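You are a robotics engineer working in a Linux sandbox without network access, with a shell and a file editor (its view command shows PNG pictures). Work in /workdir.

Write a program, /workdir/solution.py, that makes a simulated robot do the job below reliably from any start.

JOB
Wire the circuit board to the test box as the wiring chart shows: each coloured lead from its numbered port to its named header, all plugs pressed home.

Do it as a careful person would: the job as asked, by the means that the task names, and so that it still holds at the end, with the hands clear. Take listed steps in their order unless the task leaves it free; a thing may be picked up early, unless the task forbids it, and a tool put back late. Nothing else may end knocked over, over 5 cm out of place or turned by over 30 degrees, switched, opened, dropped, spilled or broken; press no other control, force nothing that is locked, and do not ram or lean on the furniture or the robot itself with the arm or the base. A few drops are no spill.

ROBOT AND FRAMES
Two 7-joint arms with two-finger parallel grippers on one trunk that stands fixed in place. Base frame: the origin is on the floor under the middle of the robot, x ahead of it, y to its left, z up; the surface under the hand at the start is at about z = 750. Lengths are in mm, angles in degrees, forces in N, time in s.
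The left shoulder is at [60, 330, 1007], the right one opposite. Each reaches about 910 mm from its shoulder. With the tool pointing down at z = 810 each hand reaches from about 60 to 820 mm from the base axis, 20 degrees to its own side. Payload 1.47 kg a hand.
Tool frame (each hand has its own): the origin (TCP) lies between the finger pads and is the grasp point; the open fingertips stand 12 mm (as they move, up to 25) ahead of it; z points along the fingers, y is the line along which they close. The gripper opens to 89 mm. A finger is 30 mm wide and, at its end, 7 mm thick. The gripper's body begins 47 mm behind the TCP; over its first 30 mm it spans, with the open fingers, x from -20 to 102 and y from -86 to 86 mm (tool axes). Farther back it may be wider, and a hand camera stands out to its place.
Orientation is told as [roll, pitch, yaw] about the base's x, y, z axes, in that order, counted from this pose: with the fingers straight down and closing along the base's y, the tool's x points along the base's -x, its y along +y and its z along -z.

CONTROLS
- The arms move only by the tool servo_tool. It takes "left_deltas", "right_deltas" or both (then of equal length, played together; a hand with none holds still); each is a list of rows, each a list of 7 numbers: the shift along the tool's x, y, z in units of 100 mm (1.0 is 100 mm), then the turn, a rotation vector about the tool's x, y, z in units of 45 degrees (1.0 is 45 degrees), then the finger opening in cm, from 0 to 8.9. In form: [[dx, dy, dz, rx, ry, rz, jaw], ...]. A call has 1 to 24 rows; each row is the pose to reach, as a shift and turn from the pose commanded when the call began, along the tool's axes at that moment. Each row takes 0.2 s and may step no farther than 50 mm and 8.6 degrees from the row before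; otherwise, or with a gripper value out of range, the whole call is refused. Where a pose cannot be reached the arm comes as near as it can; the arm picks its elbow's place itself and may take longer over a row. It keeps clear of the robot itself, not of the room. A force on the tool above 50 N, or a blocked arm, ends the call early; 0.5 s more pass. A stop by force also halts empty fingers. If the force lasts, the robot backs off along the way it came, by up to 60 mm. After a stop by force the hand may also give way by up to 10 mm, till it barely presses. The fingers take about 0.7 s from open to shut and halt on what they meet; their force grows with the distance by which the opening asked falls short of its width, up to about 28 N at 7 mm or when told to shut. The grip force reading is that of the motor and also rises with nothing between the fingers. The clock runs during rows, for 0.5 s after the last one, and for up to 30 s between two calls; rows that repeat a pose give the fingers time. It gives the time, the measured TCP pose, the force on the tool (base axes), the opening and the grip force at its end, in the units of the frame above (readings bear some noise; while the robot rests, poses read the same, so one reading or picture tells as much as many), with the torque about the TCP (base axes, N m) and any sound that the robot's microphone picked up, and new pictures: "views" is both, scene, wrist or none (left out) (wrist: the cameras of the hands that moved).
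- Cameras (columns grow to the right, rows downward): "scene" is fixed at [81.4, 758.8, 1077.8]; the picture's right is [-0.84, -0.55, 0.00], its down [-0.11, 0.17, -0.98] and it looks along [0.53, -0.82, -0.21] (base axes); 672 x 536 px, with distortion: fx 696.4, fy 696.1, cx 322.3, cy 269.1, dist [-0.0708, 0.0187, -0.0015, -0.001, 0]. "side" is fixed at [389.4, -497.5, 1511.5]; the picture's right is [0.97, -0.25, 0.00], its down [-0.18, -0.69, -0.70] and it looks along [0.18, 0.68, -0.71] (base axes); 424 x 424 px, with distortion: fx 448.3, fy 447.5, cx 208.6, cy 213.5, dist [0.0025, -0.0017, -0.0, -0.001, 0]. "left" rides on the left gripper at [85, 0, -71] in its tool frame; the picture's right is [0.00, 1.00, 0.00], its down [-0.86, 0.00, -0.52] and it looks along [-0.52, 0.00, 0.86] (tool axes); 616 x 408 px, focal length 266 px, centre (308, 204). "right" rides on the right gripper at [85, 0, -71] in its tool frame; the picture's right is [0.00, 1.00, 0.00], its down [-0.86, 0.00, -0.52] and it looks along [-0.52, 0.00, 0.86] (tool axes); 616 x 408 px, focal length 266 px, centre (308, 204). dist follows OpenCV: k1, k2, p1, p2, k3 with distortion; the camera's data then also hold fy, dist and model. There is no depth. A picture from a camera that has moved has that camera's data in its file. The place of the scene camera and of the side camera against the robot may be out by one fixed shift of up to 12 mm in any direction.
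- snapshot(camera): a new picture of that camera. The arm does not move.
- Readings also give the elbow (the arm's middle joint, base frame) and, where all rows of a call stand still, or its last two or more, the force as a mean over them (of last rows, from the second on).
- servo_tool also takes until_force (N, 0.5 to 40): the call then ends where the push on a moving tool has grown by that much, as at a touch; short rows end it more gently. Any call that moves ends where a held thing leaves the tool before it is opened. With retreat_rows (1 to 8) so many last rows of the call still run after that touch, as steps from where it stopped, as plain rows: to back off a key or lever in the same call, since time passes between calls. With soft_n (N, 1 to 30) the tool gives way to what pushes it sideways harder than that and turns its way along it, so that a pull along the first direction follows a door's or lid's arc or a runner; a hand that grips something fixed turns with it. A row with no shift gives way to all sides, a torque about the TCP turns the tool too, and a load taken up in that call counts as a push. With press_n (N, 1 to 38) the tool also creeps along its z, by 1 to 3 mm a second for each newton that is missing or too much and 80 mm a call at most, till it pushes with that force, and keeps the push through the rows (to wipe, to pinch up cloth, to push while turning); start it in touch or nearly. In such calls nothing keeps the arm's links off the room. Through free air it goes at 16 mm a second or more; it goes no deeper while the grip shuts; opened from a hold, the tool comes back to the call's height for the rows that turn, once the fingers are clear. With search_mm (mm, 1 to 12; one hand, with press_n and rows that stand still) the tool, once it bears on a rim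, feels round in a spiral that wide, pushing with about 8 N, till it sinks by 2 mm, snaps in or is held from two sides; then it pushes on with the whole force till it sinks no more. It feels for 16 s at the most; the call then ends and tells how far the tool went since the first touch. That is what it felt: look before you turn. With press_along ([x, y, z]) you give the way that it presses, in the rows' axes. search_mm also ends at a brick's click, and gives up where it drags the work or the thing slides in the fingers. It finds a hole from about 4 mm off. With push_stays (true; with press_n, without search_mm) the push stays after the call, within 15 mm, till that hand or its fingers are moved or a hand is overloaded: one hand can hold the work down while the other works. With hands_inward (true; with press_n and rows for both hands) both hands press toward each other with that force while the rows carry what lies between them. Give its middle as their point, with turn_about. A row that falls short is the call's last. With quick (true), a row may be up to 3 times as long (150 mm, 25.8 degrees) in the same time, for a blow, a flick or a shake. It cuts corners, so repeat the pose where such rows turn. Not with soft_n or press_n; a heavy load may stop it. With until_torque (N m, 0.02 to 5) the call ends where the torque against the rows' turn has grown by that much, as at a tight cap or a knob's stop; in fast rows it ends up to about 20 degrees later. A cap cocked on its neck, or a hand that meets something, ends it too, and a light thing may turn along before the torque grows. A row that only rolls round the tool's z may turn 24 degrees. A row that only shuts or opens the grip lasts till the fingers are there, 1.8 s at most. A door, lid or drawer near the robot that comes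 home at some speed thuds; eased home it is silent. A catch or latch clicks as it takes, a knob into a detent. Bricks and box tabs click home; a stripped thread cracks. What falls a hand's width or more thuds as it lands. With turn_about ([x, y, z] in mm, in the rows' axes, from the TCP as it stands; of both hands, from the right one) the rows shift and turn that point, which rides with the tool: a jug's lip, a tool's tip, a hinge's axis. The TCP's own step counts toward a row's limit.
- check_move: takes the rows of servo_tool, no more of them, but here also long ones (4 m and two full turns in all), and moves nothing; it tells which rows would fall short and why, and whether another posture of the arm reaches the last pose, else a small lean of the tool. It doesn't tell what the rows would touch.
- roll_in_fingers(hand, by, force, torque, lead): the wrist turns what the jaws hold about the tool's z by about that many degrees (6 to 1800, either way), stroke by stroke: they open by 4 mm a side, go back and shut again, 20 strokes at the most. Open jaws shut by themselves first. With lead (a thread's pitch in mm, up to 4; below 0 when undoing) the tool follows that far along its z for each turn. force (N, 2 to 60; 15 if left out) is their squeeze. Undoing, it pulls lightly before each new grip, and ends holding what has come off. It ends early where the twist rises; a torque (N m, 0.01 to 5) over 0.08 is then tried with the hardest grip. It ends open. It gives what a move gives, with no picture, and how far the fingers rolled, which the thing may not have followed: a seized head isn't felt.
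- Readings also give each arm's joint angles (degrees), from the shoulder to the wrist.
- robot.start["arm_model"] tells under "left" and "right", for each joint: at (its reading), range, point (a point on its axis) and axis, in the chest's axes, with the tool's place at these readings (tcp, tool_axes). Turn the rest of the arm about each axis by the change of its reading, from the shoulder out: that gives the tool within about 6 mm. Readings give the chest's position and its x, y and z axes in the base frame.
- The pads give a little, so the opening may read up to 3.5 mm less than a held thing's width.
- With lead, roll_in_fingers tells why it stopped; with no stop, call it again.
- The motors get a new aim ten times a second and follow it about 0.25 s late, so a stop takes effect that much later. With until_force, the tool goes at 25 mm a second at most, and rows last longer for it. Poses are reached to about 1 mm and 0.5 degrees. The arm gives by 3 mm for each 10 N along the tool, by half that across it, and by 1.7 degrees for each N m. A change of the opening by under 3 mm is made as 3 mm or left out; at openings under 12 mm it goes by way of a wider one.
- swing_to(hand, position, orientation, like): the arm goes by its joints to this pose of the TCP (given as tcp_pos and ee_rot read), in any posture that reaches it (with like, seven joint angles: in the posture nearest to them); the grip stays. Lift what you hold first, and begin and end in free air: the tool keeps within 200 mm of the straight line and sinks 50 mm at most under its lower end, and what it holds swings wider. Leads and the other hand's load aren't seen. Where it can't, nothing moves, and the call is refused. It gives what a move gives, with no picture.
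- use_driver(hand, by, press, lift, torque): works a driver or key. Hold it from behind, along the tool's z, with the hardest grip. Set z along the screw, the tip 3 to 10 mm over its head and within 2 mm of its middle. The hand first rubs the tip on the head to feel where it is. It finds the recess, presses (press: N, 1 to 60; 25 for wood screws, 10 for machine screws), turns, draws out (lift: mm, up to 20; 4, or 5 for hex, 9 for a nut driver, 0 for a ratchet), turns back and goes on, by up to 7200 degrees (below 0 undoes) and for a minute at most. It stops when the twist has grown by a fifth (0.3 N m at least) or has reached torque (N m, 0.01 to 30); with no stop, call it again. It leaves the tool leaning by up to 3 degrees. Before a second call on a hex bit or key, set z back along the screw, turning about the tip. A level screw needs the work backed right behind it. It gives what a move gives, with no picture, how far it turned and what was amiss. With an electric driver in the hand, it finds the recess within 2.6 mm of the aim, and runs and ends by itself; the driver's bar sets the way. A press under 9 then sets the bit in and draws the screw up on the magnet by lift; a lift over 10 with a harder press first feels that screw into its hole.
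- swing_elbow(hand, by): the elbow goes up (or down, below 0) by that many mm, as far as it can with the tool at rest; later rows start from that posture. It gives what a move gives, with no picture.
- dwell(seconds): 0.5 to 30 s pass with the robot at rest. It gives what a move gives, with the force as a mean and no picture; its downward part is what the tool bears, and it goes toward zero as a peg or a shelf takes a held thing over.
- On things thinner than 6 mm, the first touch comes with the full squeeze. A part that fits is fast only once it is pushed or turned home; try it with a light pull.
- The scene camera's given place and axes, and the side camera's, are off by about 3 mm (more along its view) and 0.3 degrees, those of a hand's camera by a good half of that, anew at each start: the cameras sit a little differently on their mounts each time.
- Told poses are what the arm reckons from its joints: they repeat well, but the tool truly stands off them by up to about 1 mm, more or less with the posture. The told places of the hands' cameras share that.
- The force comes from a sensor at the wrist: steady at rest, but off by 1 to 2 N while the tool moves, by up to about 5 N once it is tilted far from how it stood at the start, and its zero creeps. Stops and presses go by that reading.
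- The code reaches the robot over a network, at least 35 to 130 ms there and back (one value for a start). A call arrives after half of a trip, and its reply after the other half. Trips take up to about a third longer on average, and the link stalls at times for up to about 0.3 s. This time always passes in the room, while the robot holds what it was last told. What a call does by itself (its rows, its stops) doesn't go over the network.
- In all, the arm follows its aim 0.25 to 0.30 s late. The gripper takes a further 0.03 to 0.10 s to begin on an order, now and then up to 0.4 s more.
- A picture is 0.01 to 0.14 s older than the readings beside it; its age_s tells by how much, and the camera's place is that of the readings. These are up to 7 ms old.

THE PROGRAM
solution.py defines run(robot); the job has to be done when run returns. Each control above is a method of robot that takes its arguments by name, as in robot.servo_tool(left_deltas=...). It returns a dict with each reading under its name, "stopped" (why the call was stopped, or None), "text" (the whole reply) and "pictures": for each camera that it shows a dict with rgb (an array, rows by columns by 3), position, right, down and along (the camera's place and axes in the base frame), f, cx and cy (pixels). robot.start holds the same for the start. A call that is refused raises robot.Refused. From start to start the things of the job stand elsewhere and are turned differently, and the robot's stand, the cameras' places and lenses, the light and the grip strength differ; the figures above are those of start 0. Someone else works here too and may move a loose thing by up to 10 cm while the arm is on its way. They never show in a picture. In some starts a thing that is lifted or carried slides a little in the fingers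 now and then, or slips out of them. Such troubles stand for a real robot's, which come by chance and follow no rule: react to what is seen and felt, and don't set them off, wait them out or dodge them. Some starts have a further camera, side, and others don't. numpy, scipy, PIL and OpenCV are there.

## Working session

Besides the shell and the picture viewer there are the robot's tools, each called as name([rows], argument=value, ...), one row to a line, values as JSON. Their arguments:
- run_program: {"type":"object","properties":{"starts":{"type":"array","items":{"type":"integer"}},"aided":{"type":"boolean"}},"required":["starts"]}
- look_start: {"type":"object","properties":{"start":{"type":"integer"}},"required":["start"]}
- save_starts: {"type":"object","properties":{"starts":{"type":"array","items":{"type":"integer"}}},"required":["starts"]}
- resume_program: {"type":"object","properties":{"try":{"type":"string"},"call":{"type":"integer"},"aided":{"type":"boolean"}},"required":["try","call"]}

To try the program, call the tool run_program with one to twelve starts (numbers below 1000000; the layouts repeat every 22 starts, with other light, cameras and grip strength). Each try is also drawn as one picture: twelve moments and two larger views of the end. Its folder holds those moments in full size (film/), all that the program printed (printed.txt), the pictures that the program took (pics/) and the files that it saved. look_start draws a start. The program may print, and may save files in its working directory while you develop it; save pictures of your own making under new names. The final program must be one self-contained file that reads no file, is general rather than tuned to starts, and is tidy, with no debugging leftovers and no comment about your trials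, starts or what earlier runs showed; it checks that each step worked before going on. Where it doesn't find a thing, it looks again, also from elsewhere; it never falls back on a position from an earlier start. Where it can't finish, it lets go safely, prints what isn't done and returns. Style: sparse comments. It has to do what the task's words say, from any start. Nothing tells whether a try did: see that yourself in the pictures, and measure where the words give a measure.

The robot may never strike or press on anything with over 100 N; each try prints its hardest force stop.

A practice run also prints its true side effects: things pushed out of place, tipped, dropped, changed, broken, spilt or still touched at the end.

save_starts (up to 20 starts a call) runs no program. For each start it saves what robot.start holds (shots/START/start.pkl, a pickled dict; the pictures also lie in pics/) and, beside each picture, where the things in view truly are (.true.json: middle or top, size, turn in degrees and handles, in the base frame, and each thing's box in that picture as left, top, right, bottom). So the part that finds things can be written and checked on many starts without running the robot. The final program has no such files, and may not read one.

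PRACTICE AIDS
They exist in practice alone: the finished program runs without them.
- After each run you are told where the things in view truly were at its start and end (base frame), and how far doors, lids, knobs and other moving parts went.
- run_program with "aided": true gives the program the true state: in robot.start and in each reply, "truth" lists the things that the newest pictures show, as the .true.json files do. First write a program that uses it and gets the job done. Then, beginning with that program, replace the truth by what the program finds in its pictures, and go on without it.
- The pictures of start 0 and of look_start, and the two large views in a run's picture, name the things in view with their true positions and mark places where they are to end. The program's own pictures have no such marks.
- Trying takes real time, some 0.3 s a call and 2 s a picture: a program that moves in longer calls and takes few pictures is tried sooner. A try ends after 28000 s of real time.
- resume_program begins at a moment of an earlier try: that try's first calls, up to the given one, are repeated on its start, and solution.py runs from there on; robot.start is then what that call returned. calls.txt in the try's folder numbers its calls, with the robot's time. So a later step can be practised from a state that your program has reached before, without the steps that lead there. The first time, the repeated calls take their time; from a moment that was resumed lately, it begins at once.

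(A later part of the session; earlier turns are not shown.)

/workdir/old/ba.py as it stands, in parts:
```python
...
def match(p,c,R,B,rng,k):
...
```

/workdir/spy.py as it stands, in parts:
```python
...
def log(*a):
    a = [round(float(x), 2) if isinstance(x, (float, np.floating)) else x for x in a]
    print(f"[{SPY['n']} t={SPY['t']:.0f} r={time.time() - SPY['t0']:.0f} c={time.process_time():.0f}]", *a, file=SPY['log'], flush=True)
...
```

```bash
cd /workdir; cut -c1-210 runs/010_start0/log.txt | grep -v '\] go None'
```

```text
[7 t=19 r=40 c=9] survey [0.7 0.7 0.8 0.8 0.8 0.8 0.8 0.8] [2, 2, 2, 2, 2, 2] []
[7 t=19 r=51 c=15] PICK 0.4 l yellow [-61.2  97.   34.4] direct w24 o37 a126 r-44 f8 ang0 tilt0
[8 t=34 r=65 c=15]   near 0.73 arm [-0.6  0.5 -0.2] fit 0.83 0.87 [ 0.  -0.1  0. ] [0.  0.1 0.7]
[10 t=37 r=69 c=15]   down None [ 0.   0.1 -0.2] [ 0.5  0.1 -0.2] [128.]
[11 t=39 r=72 c=15]   shut 24.0 [24.] [ 0.4 -0.  -0.4] None
[12 t=41 r=78 c=15] carry None [-0.5 -0.  -0.1] [ 0.2  0.1 -0.7] 24.0 [ 24.   8.  -5. 129.   1.  42. -21.]
[12 t=41 r=78 c=15] seat left CPU 0.21 tool [[1.0, 0.0, 0.0], [0.0, 0.0, -1.0]]
[13 t=50 r=102 c=15] carry None [ 0.3 -0.5 -0.1] [ 0.1 -0.  -0.5] 24.0 [ 30.  31. -10.  96.   6.  53.  18.]
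[14 t=53 r=113 c=16]   held [0.6 0.5] True fit 0.86 391.85 [-0.3 -0.1 -0.2] [-0.2  1.  -0.2]
[14 t=53 r=113 c=16]   arm [ 0.   0.3 -0.3] area [134.6] angle [1.]
[15 t=54 r=117 c=16]     above [-0.  -0.1 11.6] F [ 0.4 -0.  -0.1] w 24.0 None []
[17 t=57 r=123 c=16]     probe (0, 0) [-0.6 -0.5  6.8] F [ 0.7 -0.3  0.4] w 24.0 stopped in r []
[20 t=61 r=130 c=16]     probe (0.8, 0) [-0.1  0.   7.2] F [ 1.  -0.   0.4] w 24.0 stopped in r []
[23 t=64 r=137 c=16]     probe (-0.8, 0) [-0.5  0.3  7.7] F [-0.1  0.1  0.6] w 24.0 stopped in r []
[26 t=68 r=144 c=16]     probe (1.6, 0) [ 0.3 -0.3  7.4] F [ 1.4 -0.2  0. ] w 24.0 stopped in r []
[29 t=71 r=151 c=16]     probe (-1.6, 0) [-1.6  0.5  8.2] F [-0.2 -0.1  0.6] w 24.0 stopped in r []
[32 t=75 r=158 c=16]     probe (2.6, 0) [2.9 0.  8.3] F [ 0.4 -0.   0.2] w 24.0 stopped in r []
[35 t=78 r=165 c=16]     probe (-2.6, 0) [-3.1 -0.2  8.5] F [ 0.2 -0.   0.2] w 24.0 stopped in r []
[38 t=81 r=170 c=16]     probe (0, 0.8) [-0.4  0.6  7.6] F [ 0.3  0.1 -0.3] w 24.0 stopped in r []
[41 t=85 r=176 c=16]     probe (0, -0.8) [ 0.1 -1.   8.1] F [0.1 0.2 0.1] w 24.0 stopped in r []
[44 t=88 r=182 c=16]     probe (0, 1.6) [-0.2  2.6  8.2] F [ 0.4  0.2 -0.5] w 24.0 stopped in r []
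[47 t=91 r=187 c=16]     probe (0, -1.6) [-0.1 -1.1  8.1] F [-0.3 -0.2 -0.1] w 24.0 stopped in r []
[50 t=94 r=192 c=16]     probe (0, 2.6) [-0.6  2.9  8.3] F [ 0.1 -0.2  0.1] w 24.0 stopped in r []
[53 t=98 r=197 c=16]     probe (0, -2.6) [-0.2 -2.5  8.3] F [ 0.5 -0.  -0.1] w 24.0 stopped in r []
[56 t=101 r=204 c=16]     enter [ 0.1 -0.3  8. ] F [ 0.3  0.2 -0.2] w 24.0 stopped in r []
[57 t=118 r=240 c=16]     search [0.3 0.8 3.4] F [ 2.2 -2.5  4.7] w 24.0 None ['the left tool went since the first touch: [-0.4, 1.2, -3.3]']
[58 t=119 r=242 c=16]     push [0.3 0.8 3.4] F [ 1.2 -2.1  6.5] w 24.0 None []
[59 t=120 r=243 c=16]     push [0.3 0.8 3.4] F [ 0.2 -1.9  8.1] w 24.0 None []
[60 t=121 r=244 c=16]     push [0.3 0.8 3.4] F [-0.7 -1.5 10. ] w 24.0 None []
[61 t=122 r=245 c=16]     push [0.3 0.8 3.4] F [-1.5 -1.  11.6] w 24.0 None []
[62 t=123 r=247 c=16]     push [0.3 0.8 3.3] F [-3.5 -0.4 14.7] w 24.0 None []
[63 t=124 r=248 c=16]     push [ 0.5  0.5 -0.3] F [-1.1 -1.4 10.4] w 24.0 None ['heard: snap']
[65 t=129 r=257 c=16]   let go None [ 0.3 -0.  -0.2]
[70 t=138 r=274 c=21]    seated? CPU [-0.2  0.3 -0.3] 1.11 0.96 503.61
[70 t=138 r=274 c=21] survey [0.7 0.7 0.8 0.8 0.8 0.7 0.8 0.8] [2, 2, 2, 2, 2, 2] ['CPU']
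[70 t=138 r=277 c=24] PICK 1.4 l white [-54.  -22.7  34.5] direct w12 o25 a176 r-47 f11 ang0 tilt1
[71 t=150 r=287 c=24]   near 0.76 arm [-0.   0.2 -0.3] fit 0.73 0.84 [-0.  0. -0.] [0.1 0.2 0.4]
[73 t=153 r=292 c=24]   down None [-0.1  0.3  0.2] [ 0.5 -0.2 -0.6] [173.]
[74 t=155 r=296 c=24]   shut 12.0 [12.] [ 0.4 -0.  -0.6] None
[75 t=157 r=301 c=24] carry None [ 0.5 -0.2  0.1] [ 0.5  0.4 -0.4] 12.0 [ 18.  21.  16. 112.  -7.  49.  52.]
[75 t=157 r=301 c=24] seat left SERIAL 0.68 tool [[0.0, -1.0, 0.0], [0.0, 0.0, -1.0]]
[76 t=164 r=319 c=24] carry None [-0.7 -0.4  0.2] [0.5 0.4 0.2] 12.0 [ -0.  15.  25. 122.  -9.  45. -60.]
[77 t=167 r=331 c=25]   held [0.7 0.6] True fit 0.3 96.16 [ 5.5 -0.4  0.3] [ -0.3 -33.1  -0.1]
[77 t=167 r=331 c=25]   arm [-0.6  0.7  0.1] area [105.1] angle [33.1]
[78 t=170 r=338 c=25]     above [ 0.7  0.5 11.9] F [-0.2  0.2  0.2] w 12.0 None []
[80 t=172 r=345 c=25]     probe (0, 0) [-0.6 -0.1  8.1] F [0.1 0.4 0.3] w 12.0 stopped in r []
[83 t=175 r=355 c=25]     probe (0.8, 0) [ 0.7  0.  10.2] F [-0.2  0.3  0.2] w 12.0 stopped in r []
[86 t=178 r=364 c=25]     probe (-0.8, 0) [-0.7 -0.2  7.9] F [0.3 0.3 0.2] w 12.0 stopped in r []
[89 t=182 r=373 c=25]     probe (1.6, 0) [ 1.8 -1.  10.2] F [0.  0.2 0.4] w 12.0 stopped in r []
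[92 t=185 r=382 c=25]     probe (-1.6, 0) [-0.7 -0.8  7.5] F [0.8 0.2 0.1] w 12.0 stopped in r []
[95 t=188 r=388 c=25]     probe (2.6, 0) [ 2.9 -0.3 10.3] F [ 0.3  0.1 -0.2] w 12.0 stopped in r []
[98 t=191 r=395 c=25]     probe (-2.6, 0) [-2.7  0.  10.1] F [ 0.1  0.2 -0.2] w 12.0 stopped in r []
[101 t=194 r=403 c=25]     probe (0, 0.8) [0.3 0.7 9.6] F [-0.1  0.3 -0.1] w 12.0 stopped in r []
[104 t=197 r=412 c=25]     probe (0, -0.8) [-0.2 -0.8  9.2] F [ 0.1  0.3 -0.3] w 12.0 stopped in r []
[107 t=200 r=421 c=25]     probe (0, 1.6) [ 0.7  1.4 10.1] F [ 0.1 -0.  -0.2] w 12.0 stopped in r []
[110 t=203 r=430 c=25]     probe (0, -1.6) [-0.1 -1.8  9.4] F [ 0.   0.2 -0.1] w 12.0 stopped in r []
[113 t=206 r=440 c=25]     probe (0, 2.6) [ 0.6  2.7 10. ] F [ 0.4 -0.1 -0.4] w 12.0 stopped in r []
[116 t=209 r=450 c=25]     probe (0, -2.6) [ 0.  -3.   9.4] F [-0.2  0.1 -0.2] w 12.0 stopped in r []
[119 t=212 r=458 c=25]     enter [-1.2 -0.5  7.7] F [0.4 0.1 0.3] w 12.0 stopped in r []
[120 t=230 r=506 c=25]     search [-0.6 -6.2  2.8] F [-10.6   3.5   9.4] w 12.0 None ['the left tool went since the first touch: [0.2, 5.5, -4.6]']
[121 t=231 r=508 c=26]     push [-0.5 -6.2  2.7] F [-12.5   4.3  12.6] w 12.0 None []
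[122 t=232 r=510 c=26]     push [-0.6 -6.2  2.7] F [-12.2   5.   14.5] w 12.0 None []
[123 t=233 r=513 c=26]     push [-0.5 -6.3  2.7] F [-14.4   5.1  17.4] w 12.0 None []
[124 t=234 r=516 c=26]     push [-0.6 -6.3  2.6] F [-15.1   6.1  21.8] w 12.0 None []
[125 t=234 r=519 c=26]     push [-0.5 -6.4  2.5] F [-16.1   6.5  24.4] w 12.0 None []
[126 t=236 r=521 c=26]     push [-0.5 -6.5  2.5] F [-17.    6.9  26.7] w 12.0 None []
[127 t=236 r=524 c=26]     push [-0.6 -6.6  2.1] F [-17.7   7.1  28.2] w 12.0 None []
[128 t=238 r=527 c=26]     push [-0.5 -6.6  0.3] F [-18.9   8.4  28.6] w 12.0 None []
[129 t=238 r=529 c=26]     push [-0.5 -6.6 -0.2] F [-18.9   8.6  28.7] w 12.0 None []
[130 t=240 r=532 c=26]     push [-0.5 -5.9 -3.7] F [-16.1   7.1  23.4] w 12.0 None []
[131 t=240 r=535 c=26]     push [-0.5 -6.  -3.8] F [-17.7   6.8  26.9] w 12.0 None []
[132 t=242 r=538 c=26]     push [-0.4 -6.  -4. ] F [-18.2   7.   28.8] w 12.0 None []
[133 t=243 r=541 c=26]     push [-0.6 -5.5 -6.1] F [-17.2   6.   26.9] w 12.0 None []
[134 t=244 r=545 c=26]     push [-0.6 -5.6 -6.1] F [-18.2   6.9  29.3] w 12.3 None []
[135 t=245 r=548 c=26]     push [-0.6 -5.6 -6.2] F [-19.3   7.3  32. ] w 12.3 None []
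[136 t=246 r=551 c=26]     push [-0.6 -5.6 -6.2] F [-20.    7.6  34.5] w 12.3 None []
[137 t=247 r=554 c=26]     pull [-0.6 -5.6 -6.2] F [-18.5   7.   29.8] w 12.3 None []
[138 t=248 r=557 c=26]     pull [-0.6 -5.5 -6.1] F [-16.8   6.2  24.6] w 12.3 None []
[139 t=249 r=560 c=26]     pull [-0.7 -5.5 -6.1] F [-14.9   5.4  19.8] w 12.3 None []
[140 t=250 r=563 c=26]     pull [-0.7 -5.4 -6. ] F [-13.4   4.7  14.8] w 12.3 None []
[141 t=251 r=565 c=26]     pull [-0.8 -5.4 -5.9] F [-10.2   2.4   9.3] w 12.3 None []
[142 t=252 r=568 c=26]     pull [-0.9 -5.3 -5.9] F [-8.8  1.7  4.6] w 12.3 None []
[143 t=253 r=571 c=26]     pull [-0.9 -5.3 -5.8] F [-7.9  1.2  1.9] w 12.0 None []
[144 t=254 r=573 c=26]     pull [-0.9 -5.3 -5.2] F [-6.   0.6 -2.5] w 12.0 None []
[145 t=255 r=576 c=26]     pull [-0.8 -5.1 -3.5] F [-6.8 -0.1 -2.9] w 12.0 None []
[146 t=256 r=579 c=26]     pull [ 4.2 -6.4  1.8] F [ 0.5  0.2 -0.7] w 12.0 None []
[147 t=257 r=582 c=26]     pull [ 4.1 -6.2  3.7] F [ 0.4 -0.1 -0.9] w 12.0 None []
[148 t=258 r=584 c=26]     pull [ 3.8 -7.2  5.7] F [ 0.5 -0.3 -0.3] w 12.0 None []
[149 t=260 r=589 c=26]     press [ 4.6 -7.6 -4.1] F [-8.2  5.9 23.3] w 12.0 None []
[151 t=265 r=602 c=26]   let go None [ 0.5  0.1 -0.7]
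[156 t=276 r=634 c=30]    seated? SERIAL [ 0.4  0.  -0.1] 2.06 -0.83 -132.71
[156 t=276 r=634 c=30]    seated? CPU [-0.   0.6 -0.3] 2.02 0.95 503.24
[156 t=276 r=635 c=31] survey [0.7 0.7 0.8 0.8 0.8 0.8 0.8 0.8] [2, 2, 2, 0, 2, 2] ['CPU']
[156 t=276 r=637 c=33] PICK 2.0 l red [-37.7  20.9  33. ] direct w24 o37 a132 r-51 f8 ang30 tilt7
[157 t=286 r=653 c=33]   near 0.79 arm [ 0.6  0.2 -0.1] fit 0.75 0.91 [ 0.2 -0.4  0. ] [-3.3  1.2 -1.1]
[159 t=290 r=655 c=33]   down None [-0.5  1.3 -1. ] [ 0.5 -0.  -0.5] [144.3]
[160 t=291 r=657 c=33]   shut 24.0 [24.] [0.9 0.1 0.2] None
[161 t=293 r=661 c=33] carry None [ 0.  -0.3  0.8] [ 0.7  0.6 -0.6] 24.0 [-15.  20.  42. 121. -15.  41. 153.]
[161 t=293 r=661 c=33] seat left POWER 1.0 tool [[0.87, 0.0, 0.5], [0.5, 0.0, -0.87]]
[162 t=303 r=684 c=33] carry None [ 0.2 -0.8 -0.7] [ 0.4 -0.2 -0.3] 24.0 [ -4.  35.  40. 107. -71.  36.  82.]
[163 t=306 r=691 c=34]   held [0.7 0.7] True fit 0.81 265.75 [-0.3 -1.3 -0.4] [ 0.1  3.2 -0.2]
[163 t=306 r=691 c=34]   arm [ 0.3  0.1 -0.2] area [149.6] angle [26.8]
[164 t=307 r=694 c=34]     above [-0.5 -0.  12.2] F [ 0.4 -0.  -0.6] w 24.0 None []
[166 t=310 r=698 c=34]     probe (0, 0) [-0.1  0.1  8.7] F [ 0.5  0.4 -0.2] w 24.0 stopped in r []
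[169 t=313 r=704 c=34]     enter [0.1 0.5 8.1] F [ 0.6 -0.5 -0.2] w 24.0 stopped in r []
[170 t=319 r=717 c=34]     search [-3.5 -0.7  4.3] F [ 1.  -0.6 -0.2] w 24.0 stopped in row 2 (left hand): it sank and bears again, or is held from two sides; the commanded pose is now the measured one ['the le
[171 t=320 r=718 c=34]     push [-3.5 -0.6  4.3] F [0.5 0.1 2.3] w 24.0 None []
[172 t=321 r=720 c=34]     push [-3.5 -0.6  4.3] F [-0.2  1.   3.9] w 24.0 None []
[173 t=322 r=721 c=34]     push [-3.5 -0.6  4.3] F [-2.7  1.7  7.3] w 24.0 None []
[174 t=323 r=722 c=34]     push [-3.5 -0.6  4.3] F [-3.4  2.4  8.9] w 24.0 None []
[175 t=324 r=723 c=34]     push [-3.5 -0.5  4.3] F [-4.2  2.9 10.5] w 24.0 None []
[176 t=325 r=724 c=34]     push [-3.5 -0.5  4.3] F [-4.9  3.3 11.9] w 24.0 None []
[177 t=326 r=726 c=34]     push [-3.5 -0.3  4. ] F [-5.6  4.1 13.5] w 24.0 None []
[178 t=327 r=727 c=34]     push [-3.5 -0.3  3.9] F [-6.3  4.6 15.2] w 24.0 None []
[179 t=328 r=728 c=34]     push [-3.4 -0.1  3.8] F [-6.8  5.  16.4] w 24.0 None []
[180 t=329 r=730 c=34]     push [-2.8  0.1  2.4] F [-2.6  3.5 12. ] w 24.0 None []
[181 t=330 r=731 c=34]     push [-2.4  0.2 -0.4] F [-6.4  4.8 15. ] w 24.0 None ['heard: snap']
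[183 t=335 r=736 c=34]   let go None [ 0.5 -0.3 -0.2]
[188 t=346 r=752 c=37]    seated? POWER [-0.6 -0.4  0.4] 4.17 0.95 500.4
[188 t=346 r=753 c=38]    seated? CPU [0.1 0.5 0.3] 0.42 0.88 389.45
[188 t=346 r=754 c=39] survey [0.7 0.7 0.8 0.8 0.8 0.8 0.8 0.8] [2, 2, 2, 0, 2, 2] ['POWER', 'CPU']
[188 t=346 r=755 c=40] PICK 5.3 r red [-108.5  -74.    10.9] pass w24 o37 a56 r14 f-24 ang80 tilt27
[189 t=354 r=761 c=40]   near 0.76 arm [ 0.8  0.  -0. ] fit 0.74 0.85 [-0.1 -0.  -0.2] [-0.2 -0.4 -0. ]
[191 t=358 r=764 c=40]   down None [0.6 0.1 0.6] [ 0.1  0.4 -0.5] [58.2]
[192 t=359 r=767 c=40]   shut 24.0 [24.] [ 0.   0.2 -0.3] None
[193 t=361 r=773 c=40] carry None [ 0.2 -0.3  0.6] [ 0.4  0.5 -0.7] 24.0 [ 10.  15.  34. 132. -63.  31. 136.]
[193 t=361 r=774 c=42] handover 4.27 [ 50.   0. 150.] [-0.  -0.6 -0.8] entry [30.  0. -3.] area [150.3] [10.] [24.]
[194 t=373 r=800 c=42] carry None [ 0.7  0.  -0.3] [1.  0.4 0.7] 24.0 [-17.  45.  52.  97.  15.  34.  99.]
[195 t=377 r=809 c=42]   held [0.8 0.8] True fit 0.74 491.6 [-0.3  0.1 -0.6] [-0.   0.4 -0.4]
[197 t=381 r=816 c=43]   in None [ 0.4 -0.8 -0.4] [150.3]
[198 t=382 r=822 c=43]   took 24.0 [24.] [ 0.2  0.3 -0.7] None
[200 t=386 r=834 c=43]   off None 24.0
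[201 t=390 r=845 c=43] seat left port 2 1.73 tool [[0.98, 0.0, 0.17], [0.17, 0.0, -0.98]]
[202 t=396 r=862 c=43] carry None [-0.3 -0.2 -0.1] [ 0.5 -0.3 -0.8] 24.0 [ -5.  47.  34.  74. -32.  59.  33.]
[203 t=400 r=872 c=43]   held [0.7 0.6] True fit 0.81 286.33 [-0.1  0.  -0.8] [ 0.  -3.9 -0.2]
[203 t=400 r=872 c=43]   arm [ 0.2  0.5 -0.2] area [160.4] angle [13.9]
[204 t=401 r=877 c=43]     above [-0.1 -0.7 12.7] F [ 0.5 -0.2 -0.4] w 24.0 None []
[206 t=404 r=882 c=43]     probe (0, 0) [0.4 0.2 8.6] F [ 0.3 -0.3 -0.1] w 24.0 stopped in r []
[209 t=407 r=891 c=43]     enter [-0.  -0.4  8.6] F [ 0.7 -0.1 -0.4] w 24.0 stopped in r []
[210 t=416 r=915 c=43]     search [-2.5  0.2  4.3] F [ 2.8 -1.8 -0.1] w 24.0 stopped in row 2 (left hand): it sank and bears again, or is held from two sides; the commanded pose is now the measured one ['the le
[211 t=417 r=917 c=43]     push [-2.5  0.2  4.3] F [ 2.8 -1.7  0.6] w 24.0 None []
[212 t=418 r=920 c=43]     push [-2.5  0.2  4.3] F [ 1.6 -0.9  3.5] w 24.0 None []
[213 t=419 r=922 c=43]     push [-2.4  0.2  4.3] F [ 0.8 -0.7  4.8] w 24.0 None []
[214 t=420 r=924 c=43]     push [-2.4  0.2  4.3] F [-0.  -0.4  5.9] w 24.0 None []
[215 t=421 r=926 c=43]     push [-2.4  0.2  4.3] F [-0.6 -0.1  7.3] w 24.0 None []
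[216 t=422 r=929 c=43]     push [-2.4  0.2  4.3] F [-1.5  0.2  8.5] w 24.0 None []
[217 t=424 r=932 c=43]     push [-2.4  0.1  4.3] F [-2.9  0.8 11.3] w 24.0 None []
[218 t=425 r=934 c=43]     push [-2.4  0.1  4.3] F [-3.6  1.1 12.6] w 24.0 None []
[219 t=426 r=937 c=43]     push [-2.4  0.1  4.3] F [-4.4  1.5 13.9] w 24.0 None []
[220 t=427 r=939 c=43]     push [-2.4  0.1  4.2] F [-5.2  1.9 15.1] w 24.0 None []
[221 t=428 r=942 c=43]     push [-2.4  0.   4.1] F [-5.8  2.  16.2] w 24.0 None []
[222 t=429 r=944 c=43]     push [-2.3  0.3  3.5] F [-7.   2.6 18.5] w 24.0 None []
[223 t=430 r=946 c=43]     push [-2.6  0.2  3.2] F [-7.6  2.9 19.7] w 24.0 None []
[224 t=430 r=948 c=43]     push [-3.   0.2  3. ] F [-8.   3.1 20. ] w 24.0 None []
[225 t=432 r=950 c=43]     push [-3.3  0.1  2.7] F [-8.5  3.3 20.9] w 24.0 None []
[226 t=432 r=953 c=43]     push [-3.5  0.1  2.5] F [-7.8  3.9 22. ] w 24.0 None []
[228 t=438 r=963 c=44]   let go None [ 0.1  0.2 -0.2]
[233 t=447 r=977 c=46]    seated? POWER [-0.5 -0.2  0. ] 3.19 0.95 504.63
[233 t=447 r=977 c=46]    seated? port 2 [1.3 0.5 2.7] 5.83 0.87 461.07
[233 t=447 r=978 c=47]    seated? CPU [-0.1  0.5 -0.4] 1.35 0.94 482.18
[233 t=447 r=978 c=48] survey [0.7 0.8 0.8 0.8 0.8 0.8 0.9 0.8] [2, 2, 2, 0, 2, 2] ['POWER', 'CPU']
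[233 t=447 r=978 c=48] end 365 MB
```

View /workdir/runs/010_start0/film.png

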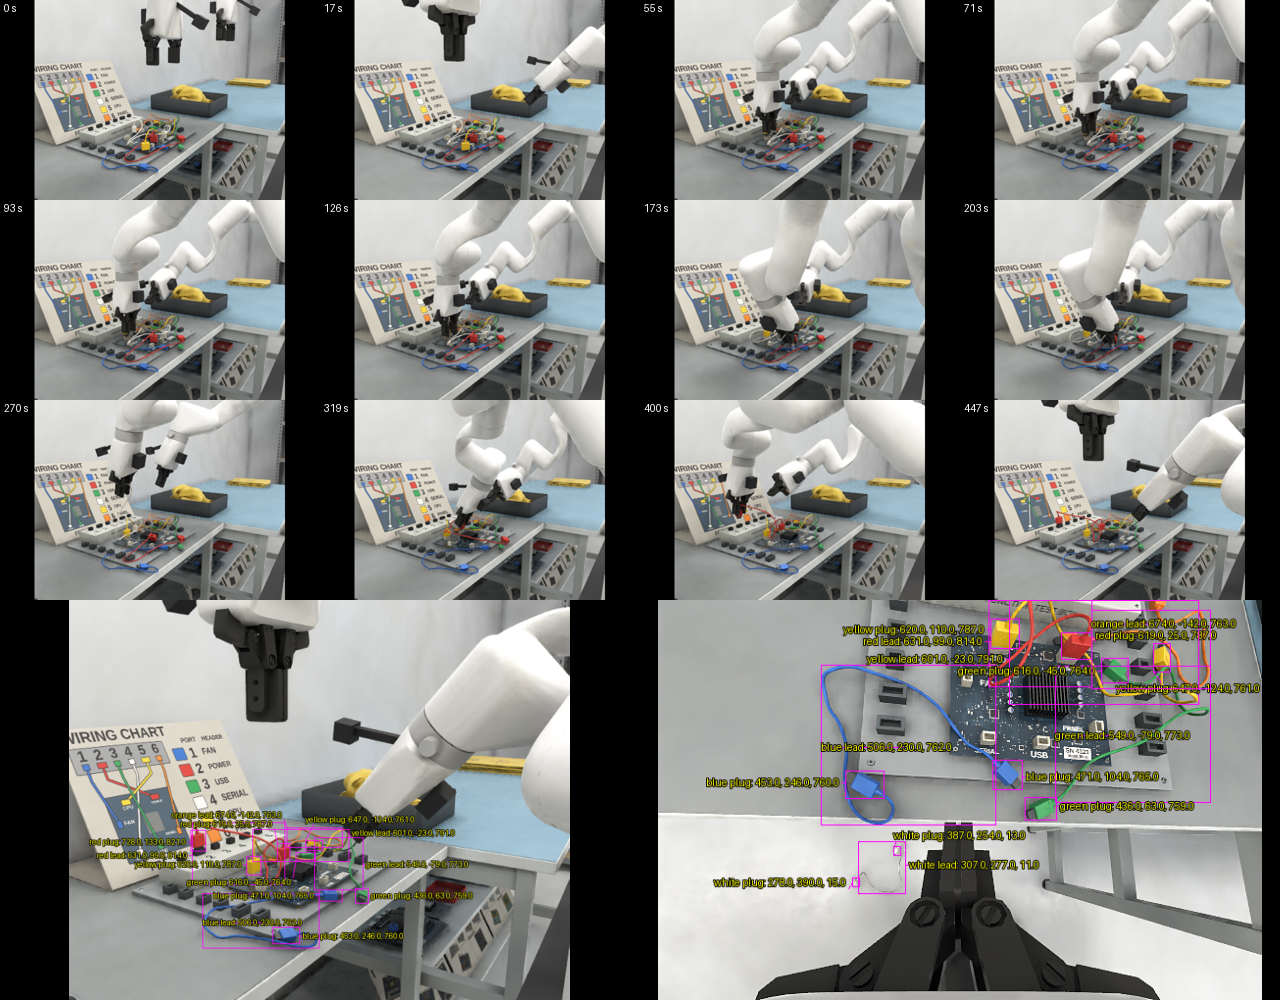

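```bash
cd /workdir; cat > lg.py <<'E'
import sys,re
for f in sys.argv[1:]:
    print('==',f);acc=[];last=None
    def flush():
        global acc
        if acc: print('    ',last,' '.join(acc));acc=[]
    for l in open(f+'/log.txt'):
        l=l.rstrip();m=re.match(r'\[(\d+) t=(\d+).*?\] (.*)',l)
        if not m: print(l);continue
        n,t,b=m.groups();w=b.split()[0] if b.split() else ''
        if w in('probe','push','pull'):
            if w!=last: flush()
            last=w;v=re.findall(r'\[(.*?)\]',b);p=v[0].split();F=v[1].split()
            acc.append(f'{p[0]},{p[1]}:{p[2]}' if w=='probe' else f'{p[2]}@{F[2]}'+('SNAP' if 'snap' in b else ''));continue
        flush()
        if b.startswith('go None') or w in('seated?','above') or b.startswith('carry None') or b.startswith('  down None') or b.startswith('  off None') or b.startswith('  let go None'): continue
        print(n,re.sub(r'\s+',' ',b)[:170])
    flush()
E
python lg.py runs/010_start3 runs/010_start6 runs/010_start9
```

```text
== runs/010_start3
7 survey [0.3 0.7 0.5 0.8 0.8 0.8 0.9 0.9] [2, 2, 2, 2, 2, 2] []
7 PICK 1.2 l orange [-49.9 -70.2 34.5] direct w12 o25 a152 r-50 f10 ang10 tilt10
8  near 0.86 arm [-0.5 1.2 -0.3] fit 0.73 0.8 [-0. -0. -0.] [-0.3 0.1 0.1]
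11  shut 12.0 [12.] [-0.2 -0.1 0.6] None
12 seat left PANEL 0.11 tool [[-0.98, 0.0, 0.17], [-0.17, 0.0, -0.98]]
15  held [0.8 0.7] True fit 0.77 237.52 [0.1 0.2 0.5] [ 0.2 -1.6 0. ]
15  arm [0.4 0.2 0.2] area [149.2] angle [11.6]
     probe 0.6,0.5:8.9 0.2,-0.8:8.3 -0.8,-0.1:8.3 0.4,-0.:8.2 -1.9,0.3:8.7 2.6,0.8:8.8 -2.,0.3:8.6 0.4,0.8:8.1 0.3,-0.3:8.8 0.4,1.8:8.4 0.,-1.:8.5 0.3,2.5:8.5 -0.3,-2.6:8.2
57  enter [0.2 0.2 7.5] F [-0. -1.1 0.8] w 12.0 stopped in r []
58  search [0.8 1. 3.6] F [-1. -1.2 9. ] w 12.0 None ['the left tool went since the first touch: [0.3, 0.4, -3.0]']
     push 3.6@11. 3.6@12.4 3.4@14.4 -0.4@10.7SNAP
69 survey [0.8 0.8 0.8 0.8 0.8 0.8 0.9 0.9] [2, 2, 2, 2, 2, 2] ['PANEL']
69 PICK 5.2 l white [-108. 111.8 12.2] pass w16 o29 a72 r14 f-22 ang90 tilt9
70  near 0.73 arm [0.2 0.7 0.2] fit 0.69 0.7 [0.1 0. 0.1] [-0.1 0.3 0.2]
73  shut 16.0 [16.] [ 0.1 -0.3 -0.2] None
74 handover 7.92 [-50. 50. 150.] [ 0. 0.5 -0.9] entry [30. 0. -3.] area [90.6] [30.] [16.]
77  held [0.7 0.9] True fit 0.62 128.72 [-1. -0.6 0.5] [-0.1 7. -0.1]
79  in None [-0.5 0.6 -0.1] [112.8]
80  took 16.0 [16.] [-0.9 -0.2 -2.6] None
83 seat right port 4 5.03 tool [[0.94, 0.0, 0.34], [0.34, 0.0, -0.94]]
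85  held [0.8 0.7] True fit -0.67 -86.59 [-2.3 -0. -3.2] [ -0.1 -20.4 0.1]
85  arm [-0. -0.3 -0.1] area [158.6] angle [40.4]
     probe 0.3,0.3:4.6 0.6,0.3:5.7 -0.6,0.2:4. 0.7,-0.4:5.7 -2.1,0.2:3.3 1.9,0.3:8.1 -2.6,-0.7:3.6 -0.2,1.2:3.8 0.2,-0.8:3.9 -0.2,2.2:4.8 -0.3,-1.8:3.8 0.1,3.2:4.3 -0.2,-3.2:4.8
127  enter [-1.3 0.1 2.5] F [ 0. 1.3 -1.8] w 16.0 None []
     push 1.9@-0.9 1.9@0.6 1.8@2.1 1.8@4.7 1.8@5.8 1.7@6.8 1.7@8.1 1.7@9.4 1.7@10.5 1.7@12.9 1.6@13.1 1.6@14.4 1.5@15.6 1.3@16.8 1.3@19.4 1.3@20.4
     pull 1.3@17.9 1.3@15.6 1.4@13.2 1.4@10.7 1.4@8.2 1.6@6. 1.7@3.8 1.7@1.8 1.7@-0.6 3.9@-2. 6.@-1.6
155  press [-5. 0.5 -1.5] F [-1.9 -3.1 23.9] w 16.0 None []
162 survey [0.8 0.8 0.8 0.8 0.8 0.8 0.9 0.9] [2, 2, 2, 0, 2, 2] ['PANEL']
162 PICK 4.9 r yellow [ 77.7 -108. 15.9] pass w24 o32 a65 r12 f-22 ang80 tilt20
163  near 0.79 arm [-0.5 -0.9 -0.3] fit 0.8 0.86 [ 0. -0.1 0. ] [-0.3 0.2 0.2]
166  shut 24.0 [24.] [ 0.3 -0. -0.6] None
167 handover 2.78 [ 50. 0. 150.] [-0. -0.6 -0.8] entry [30. 0. -3.] area [132.] [10.] [24.]
170  held [0.7 0.8] True fit 0.83 516.72 [-1.4 0.3 -0. ] [ 0.1 0. -0.1]
172  in None [-0.2 -0.4 0.1] [150.3]
173  took 24.0 [24.] [-0.8 0.4 -0.6] None
176 seat left CPU 0.33 tool [[0.98, 0.0, 0.17], [0.17, 0.0, -0.98]]
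178  held [0.7 0.5] True fit -0.49 -15.99 [-0.4 0. 0.1] [-0. -2.2 0. ]
178  arm [0.1 0.8 0. ] area [148.8] angle [12.2]
     probe 0.6,-0.:8.
184  enter [0.6 0.1 8. ] F [-0.5 -0.3 -0.3] w 24.0 stopped in r []
185  search [3.9 1.3 4.2] F [ 0.1 -0.2 0.2] w 24.0 stopped in row 2 (left hand): it sank and bears again, or is held from two sides; the commanded pose is now the measured on
     push 4.2@2.3 4.2@5.6 4.2@7.2 4.2@9. 4.2@10.7 4.1@13.9 3.9@15.4 3.8@17.1 3.6@18.8 3.3@19.9 0.9@17.6 -1.2@14.3SNAP
204 survey [0.8 0.8 0.8 0.8 0.8 0.8 0.9 0.9] [2, 2, 2, 1, 2, 2] ['CPU', 'PANEL']
204 PICK 6.5 r green [-65.7 71. 34.6] pass w16 o29 a168 r14 f8 ang0 tilt8
205  near 0.8 arm [-0.2 -0.3 -0. ] fit 0.75 0.78 [ 0.1 -0.3 0. ] [ 0.4 1.9 -0.1]
208  shut 16.0 [16.] [ 0.4 -0.2 -0.4] None
209 SETBACK the other hand cannot take the plug
218 survey [0.8 0.8 0.8 0.8 0.8 0.8 0.9 0.9] [2, 2, 2, 1, 2, 2] ['CPU', 'PANEL']
218 end 375 MB
== runs/010_start6
6 survey [0.7 0.8 0.7 0.8 0.7 0.8 0.9 0.8] [2, 2, 2, 2, 2, 2] []
6 PICK 0.8 r red [ -5.4 -46.9 34.5] direct w12 o25 a132 r-47 f11 ang0 tilt1
7  near 0.82 arm [ 0.5 -0.2 -0.4] fit 0.8 0.93 [ 0. 0.1 -0. ] [ 0.1 0.1 -0.1]
10  shut 12.0 [12.] [-0.6 -0.2 -0.1] None
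11 seat right POWER 0.01 tool [[0.0, 1.0, 0.0], [0.0, 0.0, -1.0]]
13  held [0.8 0.6] True fit 0.87 367.7 [ 0.5 -0.7 0.9] [-0.1 -3.2 -0.2]
13  arm [-0.2 -1. -0.2] area [101.9] angle [3.2]
     probe 0.2,0.2:6.5 1.3,-0.1:6.4 -0.2,-0.1:6.5 1.9,0.7:7.3 -1.8,0.2:7.1 2.5,-0.1:7.3 -2.6,-0.2:7.2 -0.1,0.4:6.1 0.,-0.8:6.4 0.,1.1:6. 0.6,-1.5:6.5 0.2,1.7:6. 0.,-3.:6.4
55  enter [0. 0.1 6.5] F [-0.4 -0. 0.5] w 12.0 stopped in r []
56  search [-0.7 2.3 3. ] F [ 3.6 -4.5 5.3] w 12.0 None ['the right tool went since the first touch: [-0.9, -2.1, -3.3]']
     push 2.9@7. 2.9@8.6 2.9@10. 2.8@12.9 2.6@14.2 2.2@15.8 1.8@17.2 1.7@17.6 -1.@16.5SNAP
72 survey [0.7 0.8 0.7 0.8 0.7 0.8 0.9 0.8] [2, 2, 2, 2, 2, 2] ['POWER']
72 PICK 2.5 l white [-74.4 234.6 5.9] pass w16 o29 a84 r14 f-22 ang90 tilt0
73  near 0.4 arm [-0.7 0.7 0.1] fit 0.65 0.72 [0. 0. 0.] [ 0.1 -0. 0. ]
76  shut 16.0 [16.] [-0.2 0.3 0.3] None
77 handover 2.68 [-50. 150. 150.] [-0. 0.7 -0.7] entry [30. 0. -3.] area [150.] [0.] [16.]
79  held [0.5 0.6] True fit 0.6 214.9 [-0.8 0.5 -0.3] [-0.2 0.5 0.2]
81  in None [ 0.2 -0.6 0.5] [150.]
82  took 16.0 [16.] [ 1. 0.2 -0.2] None
85 seat right SERIAL 0.29 tool [[1.0, 0.0, 0.0], [0.0, 0.0, -1.0]]
87  held [0.7 0.5] True fit -0.59 -34.2 [ 4.8 0.1 -0.5] [ -0.1 -44.2 -0.1]
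87  arm [ 0.1 -0.2 -0.5] area [163.1] angle [44.2]
     probe 0.3,0.2:4.5 0.2,0.2:4.5 -1.,-0.6:4.9 0.8,-0.:4.9 -1.7,0.5:4.1 1.9,-1.:6.2 -2.4,0.4:4.5 -0.2,1.2:4. 0.1,-1.5:4.6 -0.2,2.1:4.2 -0.5,-1.8:4.2 -0.6,2.3:4.5 -0.5,-2.2:4.2
129  enter [-1.8 0.5 3.9] F [1.4 0.1 1.7] w 16.0 None []
     push 3.8@4.2 3.8@6. 3.8@9.3 3.7@11. 3.7@12.6 3.7@14.3 3.7@16. 3.6@17.8 3.6@21. 3.6@22.8 3.5@24.6 3.5@26.4 3.7@28. 3.6@31.4 3.5@32.8
     pull 3.6@29.8 3.6@26.2 3.7@22.9 3.7@18.7 3.8@15.1 3.9@11.7 3.9@8.4 4.@4.9 4.1@2.7
154  press [-2.2 0.9 3.7] F [-8. -5.7 25. ] w 16.0 None []
161 survey [0.6 0.8 0.7 0.8 0.7 0.8 0.9 0.9] [2, 1, 2, 0, 2, 2] ['POWER']
161 PICK 4.1 l green [-135.7 -168.7 6.5] pass w16 o29 a90 r12 f-20 ang90 tilt8
162  near 0.69 arm [0. 0.9 0.4] fit 0.66 0.76 [ 0.1 0.2 -0.1] [ 0.9 -0.8 -0.4]
165  shut 16.0 [16.] [ 0.2 1.2 -0.3] None
166 handover 4.92 [ 100. -150. 150.] [-0.2 0.4 -0.9] entry [30. 0. -3.] area [127.3] [10.] [12.]
168  held [0.1 0.7] True fit -0.29 26.98 [ 1.5 0.6 -0.3] [-0.1 8.2 0.1]
170  in None [ 2.9 -1.8 -3.7] [126.9]
170 SETBACK the taking hand was held up
177 go fell short l [ 75.8 -101.9 -0. ] [ 12. 25. 2. 84. -174. -51. -176.] r [26. 35.5 0.5] [ 68. -9. -43. 137. 0. 22. 27.]
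180 go fell short l [ 242. -261.6 -121.3] [ 13. 25. 2. 84. -175. -52. -176.] r [108.4 -50.9 34.5] [ 57. -12. -30. 145. -21. 15. 50.]
182 go fell short r [ 93.2 -233.7 29.3] [ 52. -9. -19. 143. -35. 16. 66.] l [ 242.2 -261.6 -121.5] [ 13. 25. 2. 84. -175. -52. -176.]
183 survey [0.6 0.8 0.7 0.8 0.7 0.8 0.8 0.8] [2, 1, 2, 0, 2, 2] ['POWER']
183 PICK 5.0 r green [ 143.7 -176.8 29. ] pass w12 o25 a85 r14 f-22 ang90 tilt15
184 go fell short r [-197.1 34.4 63.8] [ 54. -5. -22. 139. -27. 16. 52.] l [ 242.1 -261.4 -121.4] [ 12. 25. 2. 84. -175. -52. -176.]
184 SETBACK the hand did not get to the plug
191 go fell short l [ 75.2 -102.3 1.2] [ 13. 25. 1. 84. -174. -52. -176.] r [25.2 34.4 0.4] [ 58. -8. -34. 138. 3. 21. 26.]
194 go fell short l [ 242.5 -260.1 -121.3] [ 13. 25. 1. 84. -174. -52. -176.] r [109.2 -50.2 34.5] [ 51. -11. -23. 145. -17. 14. 46.]
196 go fell short r [ 93. -232.9 29. ] [ 45. -8. -12. 143. -32. 16. 64.] l [ 242.4 -259.9 -121.2] [ 13. 25. 1. 84. -174. -52. -176.]
197 survey [0.6 0.8 0.7 0.8 0.7 0.8 0.8 0.8] [2, 1, 2, 0, 2, 2] ['POWER']
197 end 385 MB
== runs/010_start9
6 survey [0.7 0.7 0.8 0.8 0.8 0.8 0.9 0.8] [2, 2, 2, 2, 2, 2] []
6 PICK 0.1 l white [-65.5 52.3 34.6] direct w16 o29 a129 r-46 f7 ang10 tilt4
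7  near 0.75 arm [-0.5 0. 0. ] fit 0.6 0.78 [0.1 0. 0. ] [0.1 0.3 0.3]
10  shut 16.0 [16.] [-0.3 0.8 2.1] None
11 seat left SERIAL 0.11 tool [[0.98, 0.0, 0.17], [0.17, 0.0, -0.98]]
13  held [0.7 0.7] True fit 0.57 179.44 [-0.5 -1. 0.7] [-0. -0.8 0. ]
13  arm [-0.1 -0.5 0.4] area [143.] angle [10.8]
     probe -0.7,-0.2:9.3 -0.2,-0.1:9.3 -0.8,-0.:9.8 1.1,0.4:8.5 -1.6,-0.1:9.5 2.,0.1:8.9 1.6,-0.:10.2 -0.1,0.2:9.9 -0.4,-1.1:9.3 -0.9,1.9:9.5 0.3,-1.7:9.5 0.4,2.2:9.4 0.2,-2.7:9.5
55  enter [ 0.8 -0.5 8.7] F [0.6 0.2 1.3] w 16.0 stopped in r []
56  search [1.9 0.6 2.5] F [ 3. -1.7 4.5] w 16.0 None ['the left tool went since the first touch: [-1.0, 1.0, -5.4]']
     push 2.5@7.6 2.1@8.9 0.9@8.8SNAP
65 survey [0.7 0.7 0.8 0.7 0.8 0.8 0.8 0.8] [2, 2, 2, 2, 2, 2] ['SERIAL']
65 PICK 2.8 r green [-120.4 -190.5 6. ] pass w16 o29 a84 r14 f-22 ang90 tilt0
66  near 0.73 arm [ 0.4 1.4 -0. ] fit 0.69 0.77 [-0.1 -0.1 -0.1] [ 0.3 -0. -0.3]
69  shut 16.0 [16.] [0.2 0.2 0.6] None
70 handover 3.74 [ 50. -100. 150.] [ 0. -0.7 -0.7] entry [30. 0. -3.] area [132.] [0.] [16.]
73  held [0.7 0.8] True fit 0.68 285.0 [ 0.6 0.3 -0.4] [ 0. 2.3 -0.1]
75  in None [ 0. -0.3 0.5] [114.]
76  took 16.0 [16.] [2.6 0.6 0.1] None
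79 seat left USB 0.92 tool [[1.0, 0.0, 0.0], [0.0, 0.0, -1.0]]
81  held [0.7 0.6] True fit -0.48 -11.11 [-0.1 -0. -0.6] [ 0.1 -2.3 -0. ]
81  arm [-0.8 -0. -0. ] area [121.1] angle [2.3]
     probe -0.2,0.6:8.9 0.6,0.3:8.7 0.1,0.1:8.6 1.8,0.5:9. -1.1,0.4:8.7 2.5,0.4:9.1 -2.1,-0.2:8.2 0.5,0.8:8.9 -0.8,-0.2:8.9 0.5,1.5:9.1 0.1,-1.5:8.7 -0.2,2.9:9.1 0.1,-2.:9.
123  enter [-3.2 -0.5 9.2] F [0.1 0.3 0.6] w 16.0 stopped in r []
124  search [-10.4 -5.1 -0.4] F [-0.4 0.3 0.7] w 16.0 stopped in row 2 (left hand): it sank and bears again, or is held from two sides; the commanded pose is now the measured
     push -0.4@2.8 -0.4@5. -0.4@8.9 -0.4@11. -0.4@13.1 -0.4@15. -0.7@17.1 -0.7@21.3 -0.8@22.8 -0.8@24.3 -1.1@26.2 -1.2@27.5 -1.5@28.6 -2.3@29.3 -3.2@29.5 -3.7@30.3
     pull -3.7@27.3 -3.7@23.5 -3.7@18.4 -3.7@15.4 -3.7@10.4 -3.7@6.9 -3.7@3.6 -3.6@0.5 -1.7@0. 0.2@0.5 2.4@0.3 4.3@0.
153  press [-8.8 -4.6 -3.8] F [-10.5 6.1 26.5] w 16.0 None []
159 survey [0.7 0.7 0.8 0.7 0.8 0.8 0.8 0.8] [2, 2, 2, 2, 2, 2] ['SERIAL']
159 PICK 3.1 l blue [72.8 11.3 34.5] pass w16 o29 a204 r17 f5 ang0 tilt1
160  near 0.65 arm [-0.9 -0.7 0.5] fit 0.73 0.9 [ 0.1 -0.1 0. ] [-0.4 -0.1 0.8]
163  shut 16.0 [16.] [-0.2 0.1 0.1] None
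164 SETBACK the other hand cannot take the plug
172 survey [0.7 0.7 0.8 0.7 0.8 0.8 0.9 0.8] [2, 2, 2, 2, 2, 2] ['SERIAL']
172 PICK 3.1 r orange [ 63.1 -68.9 34.5] pass w16 o29 a186 r15 f7 ang0 tilt1
173  near 0.86 arm [0.6 1.2 0. ] fit 0.78 0.94 [-0. -0. -0.] [-0. -0.5 -0.5]
176  shut 16.0 [16.] [ 0.2 -0.1 1.1] None
177 carry stopped in row 1 (right hand): the held thing left the tool; the commanded pose is now the measured one [0.3 1.2 1.1] [-0.1 0.3 0.5] 16.4 [ 25. 39. 2. 83. -3. 59. -
177 SETBACK the plug could not be carried: stopped in row 1 (right hand): the held thing left the tool; the commanded pose is now the measured one
185 survey [0.7 0.6 0.8 0.7 0.7 0.8 0.8 0.9] [2, 2, 2, 2, 2, 2] ['SERIAL']
185 end 357 MB
```

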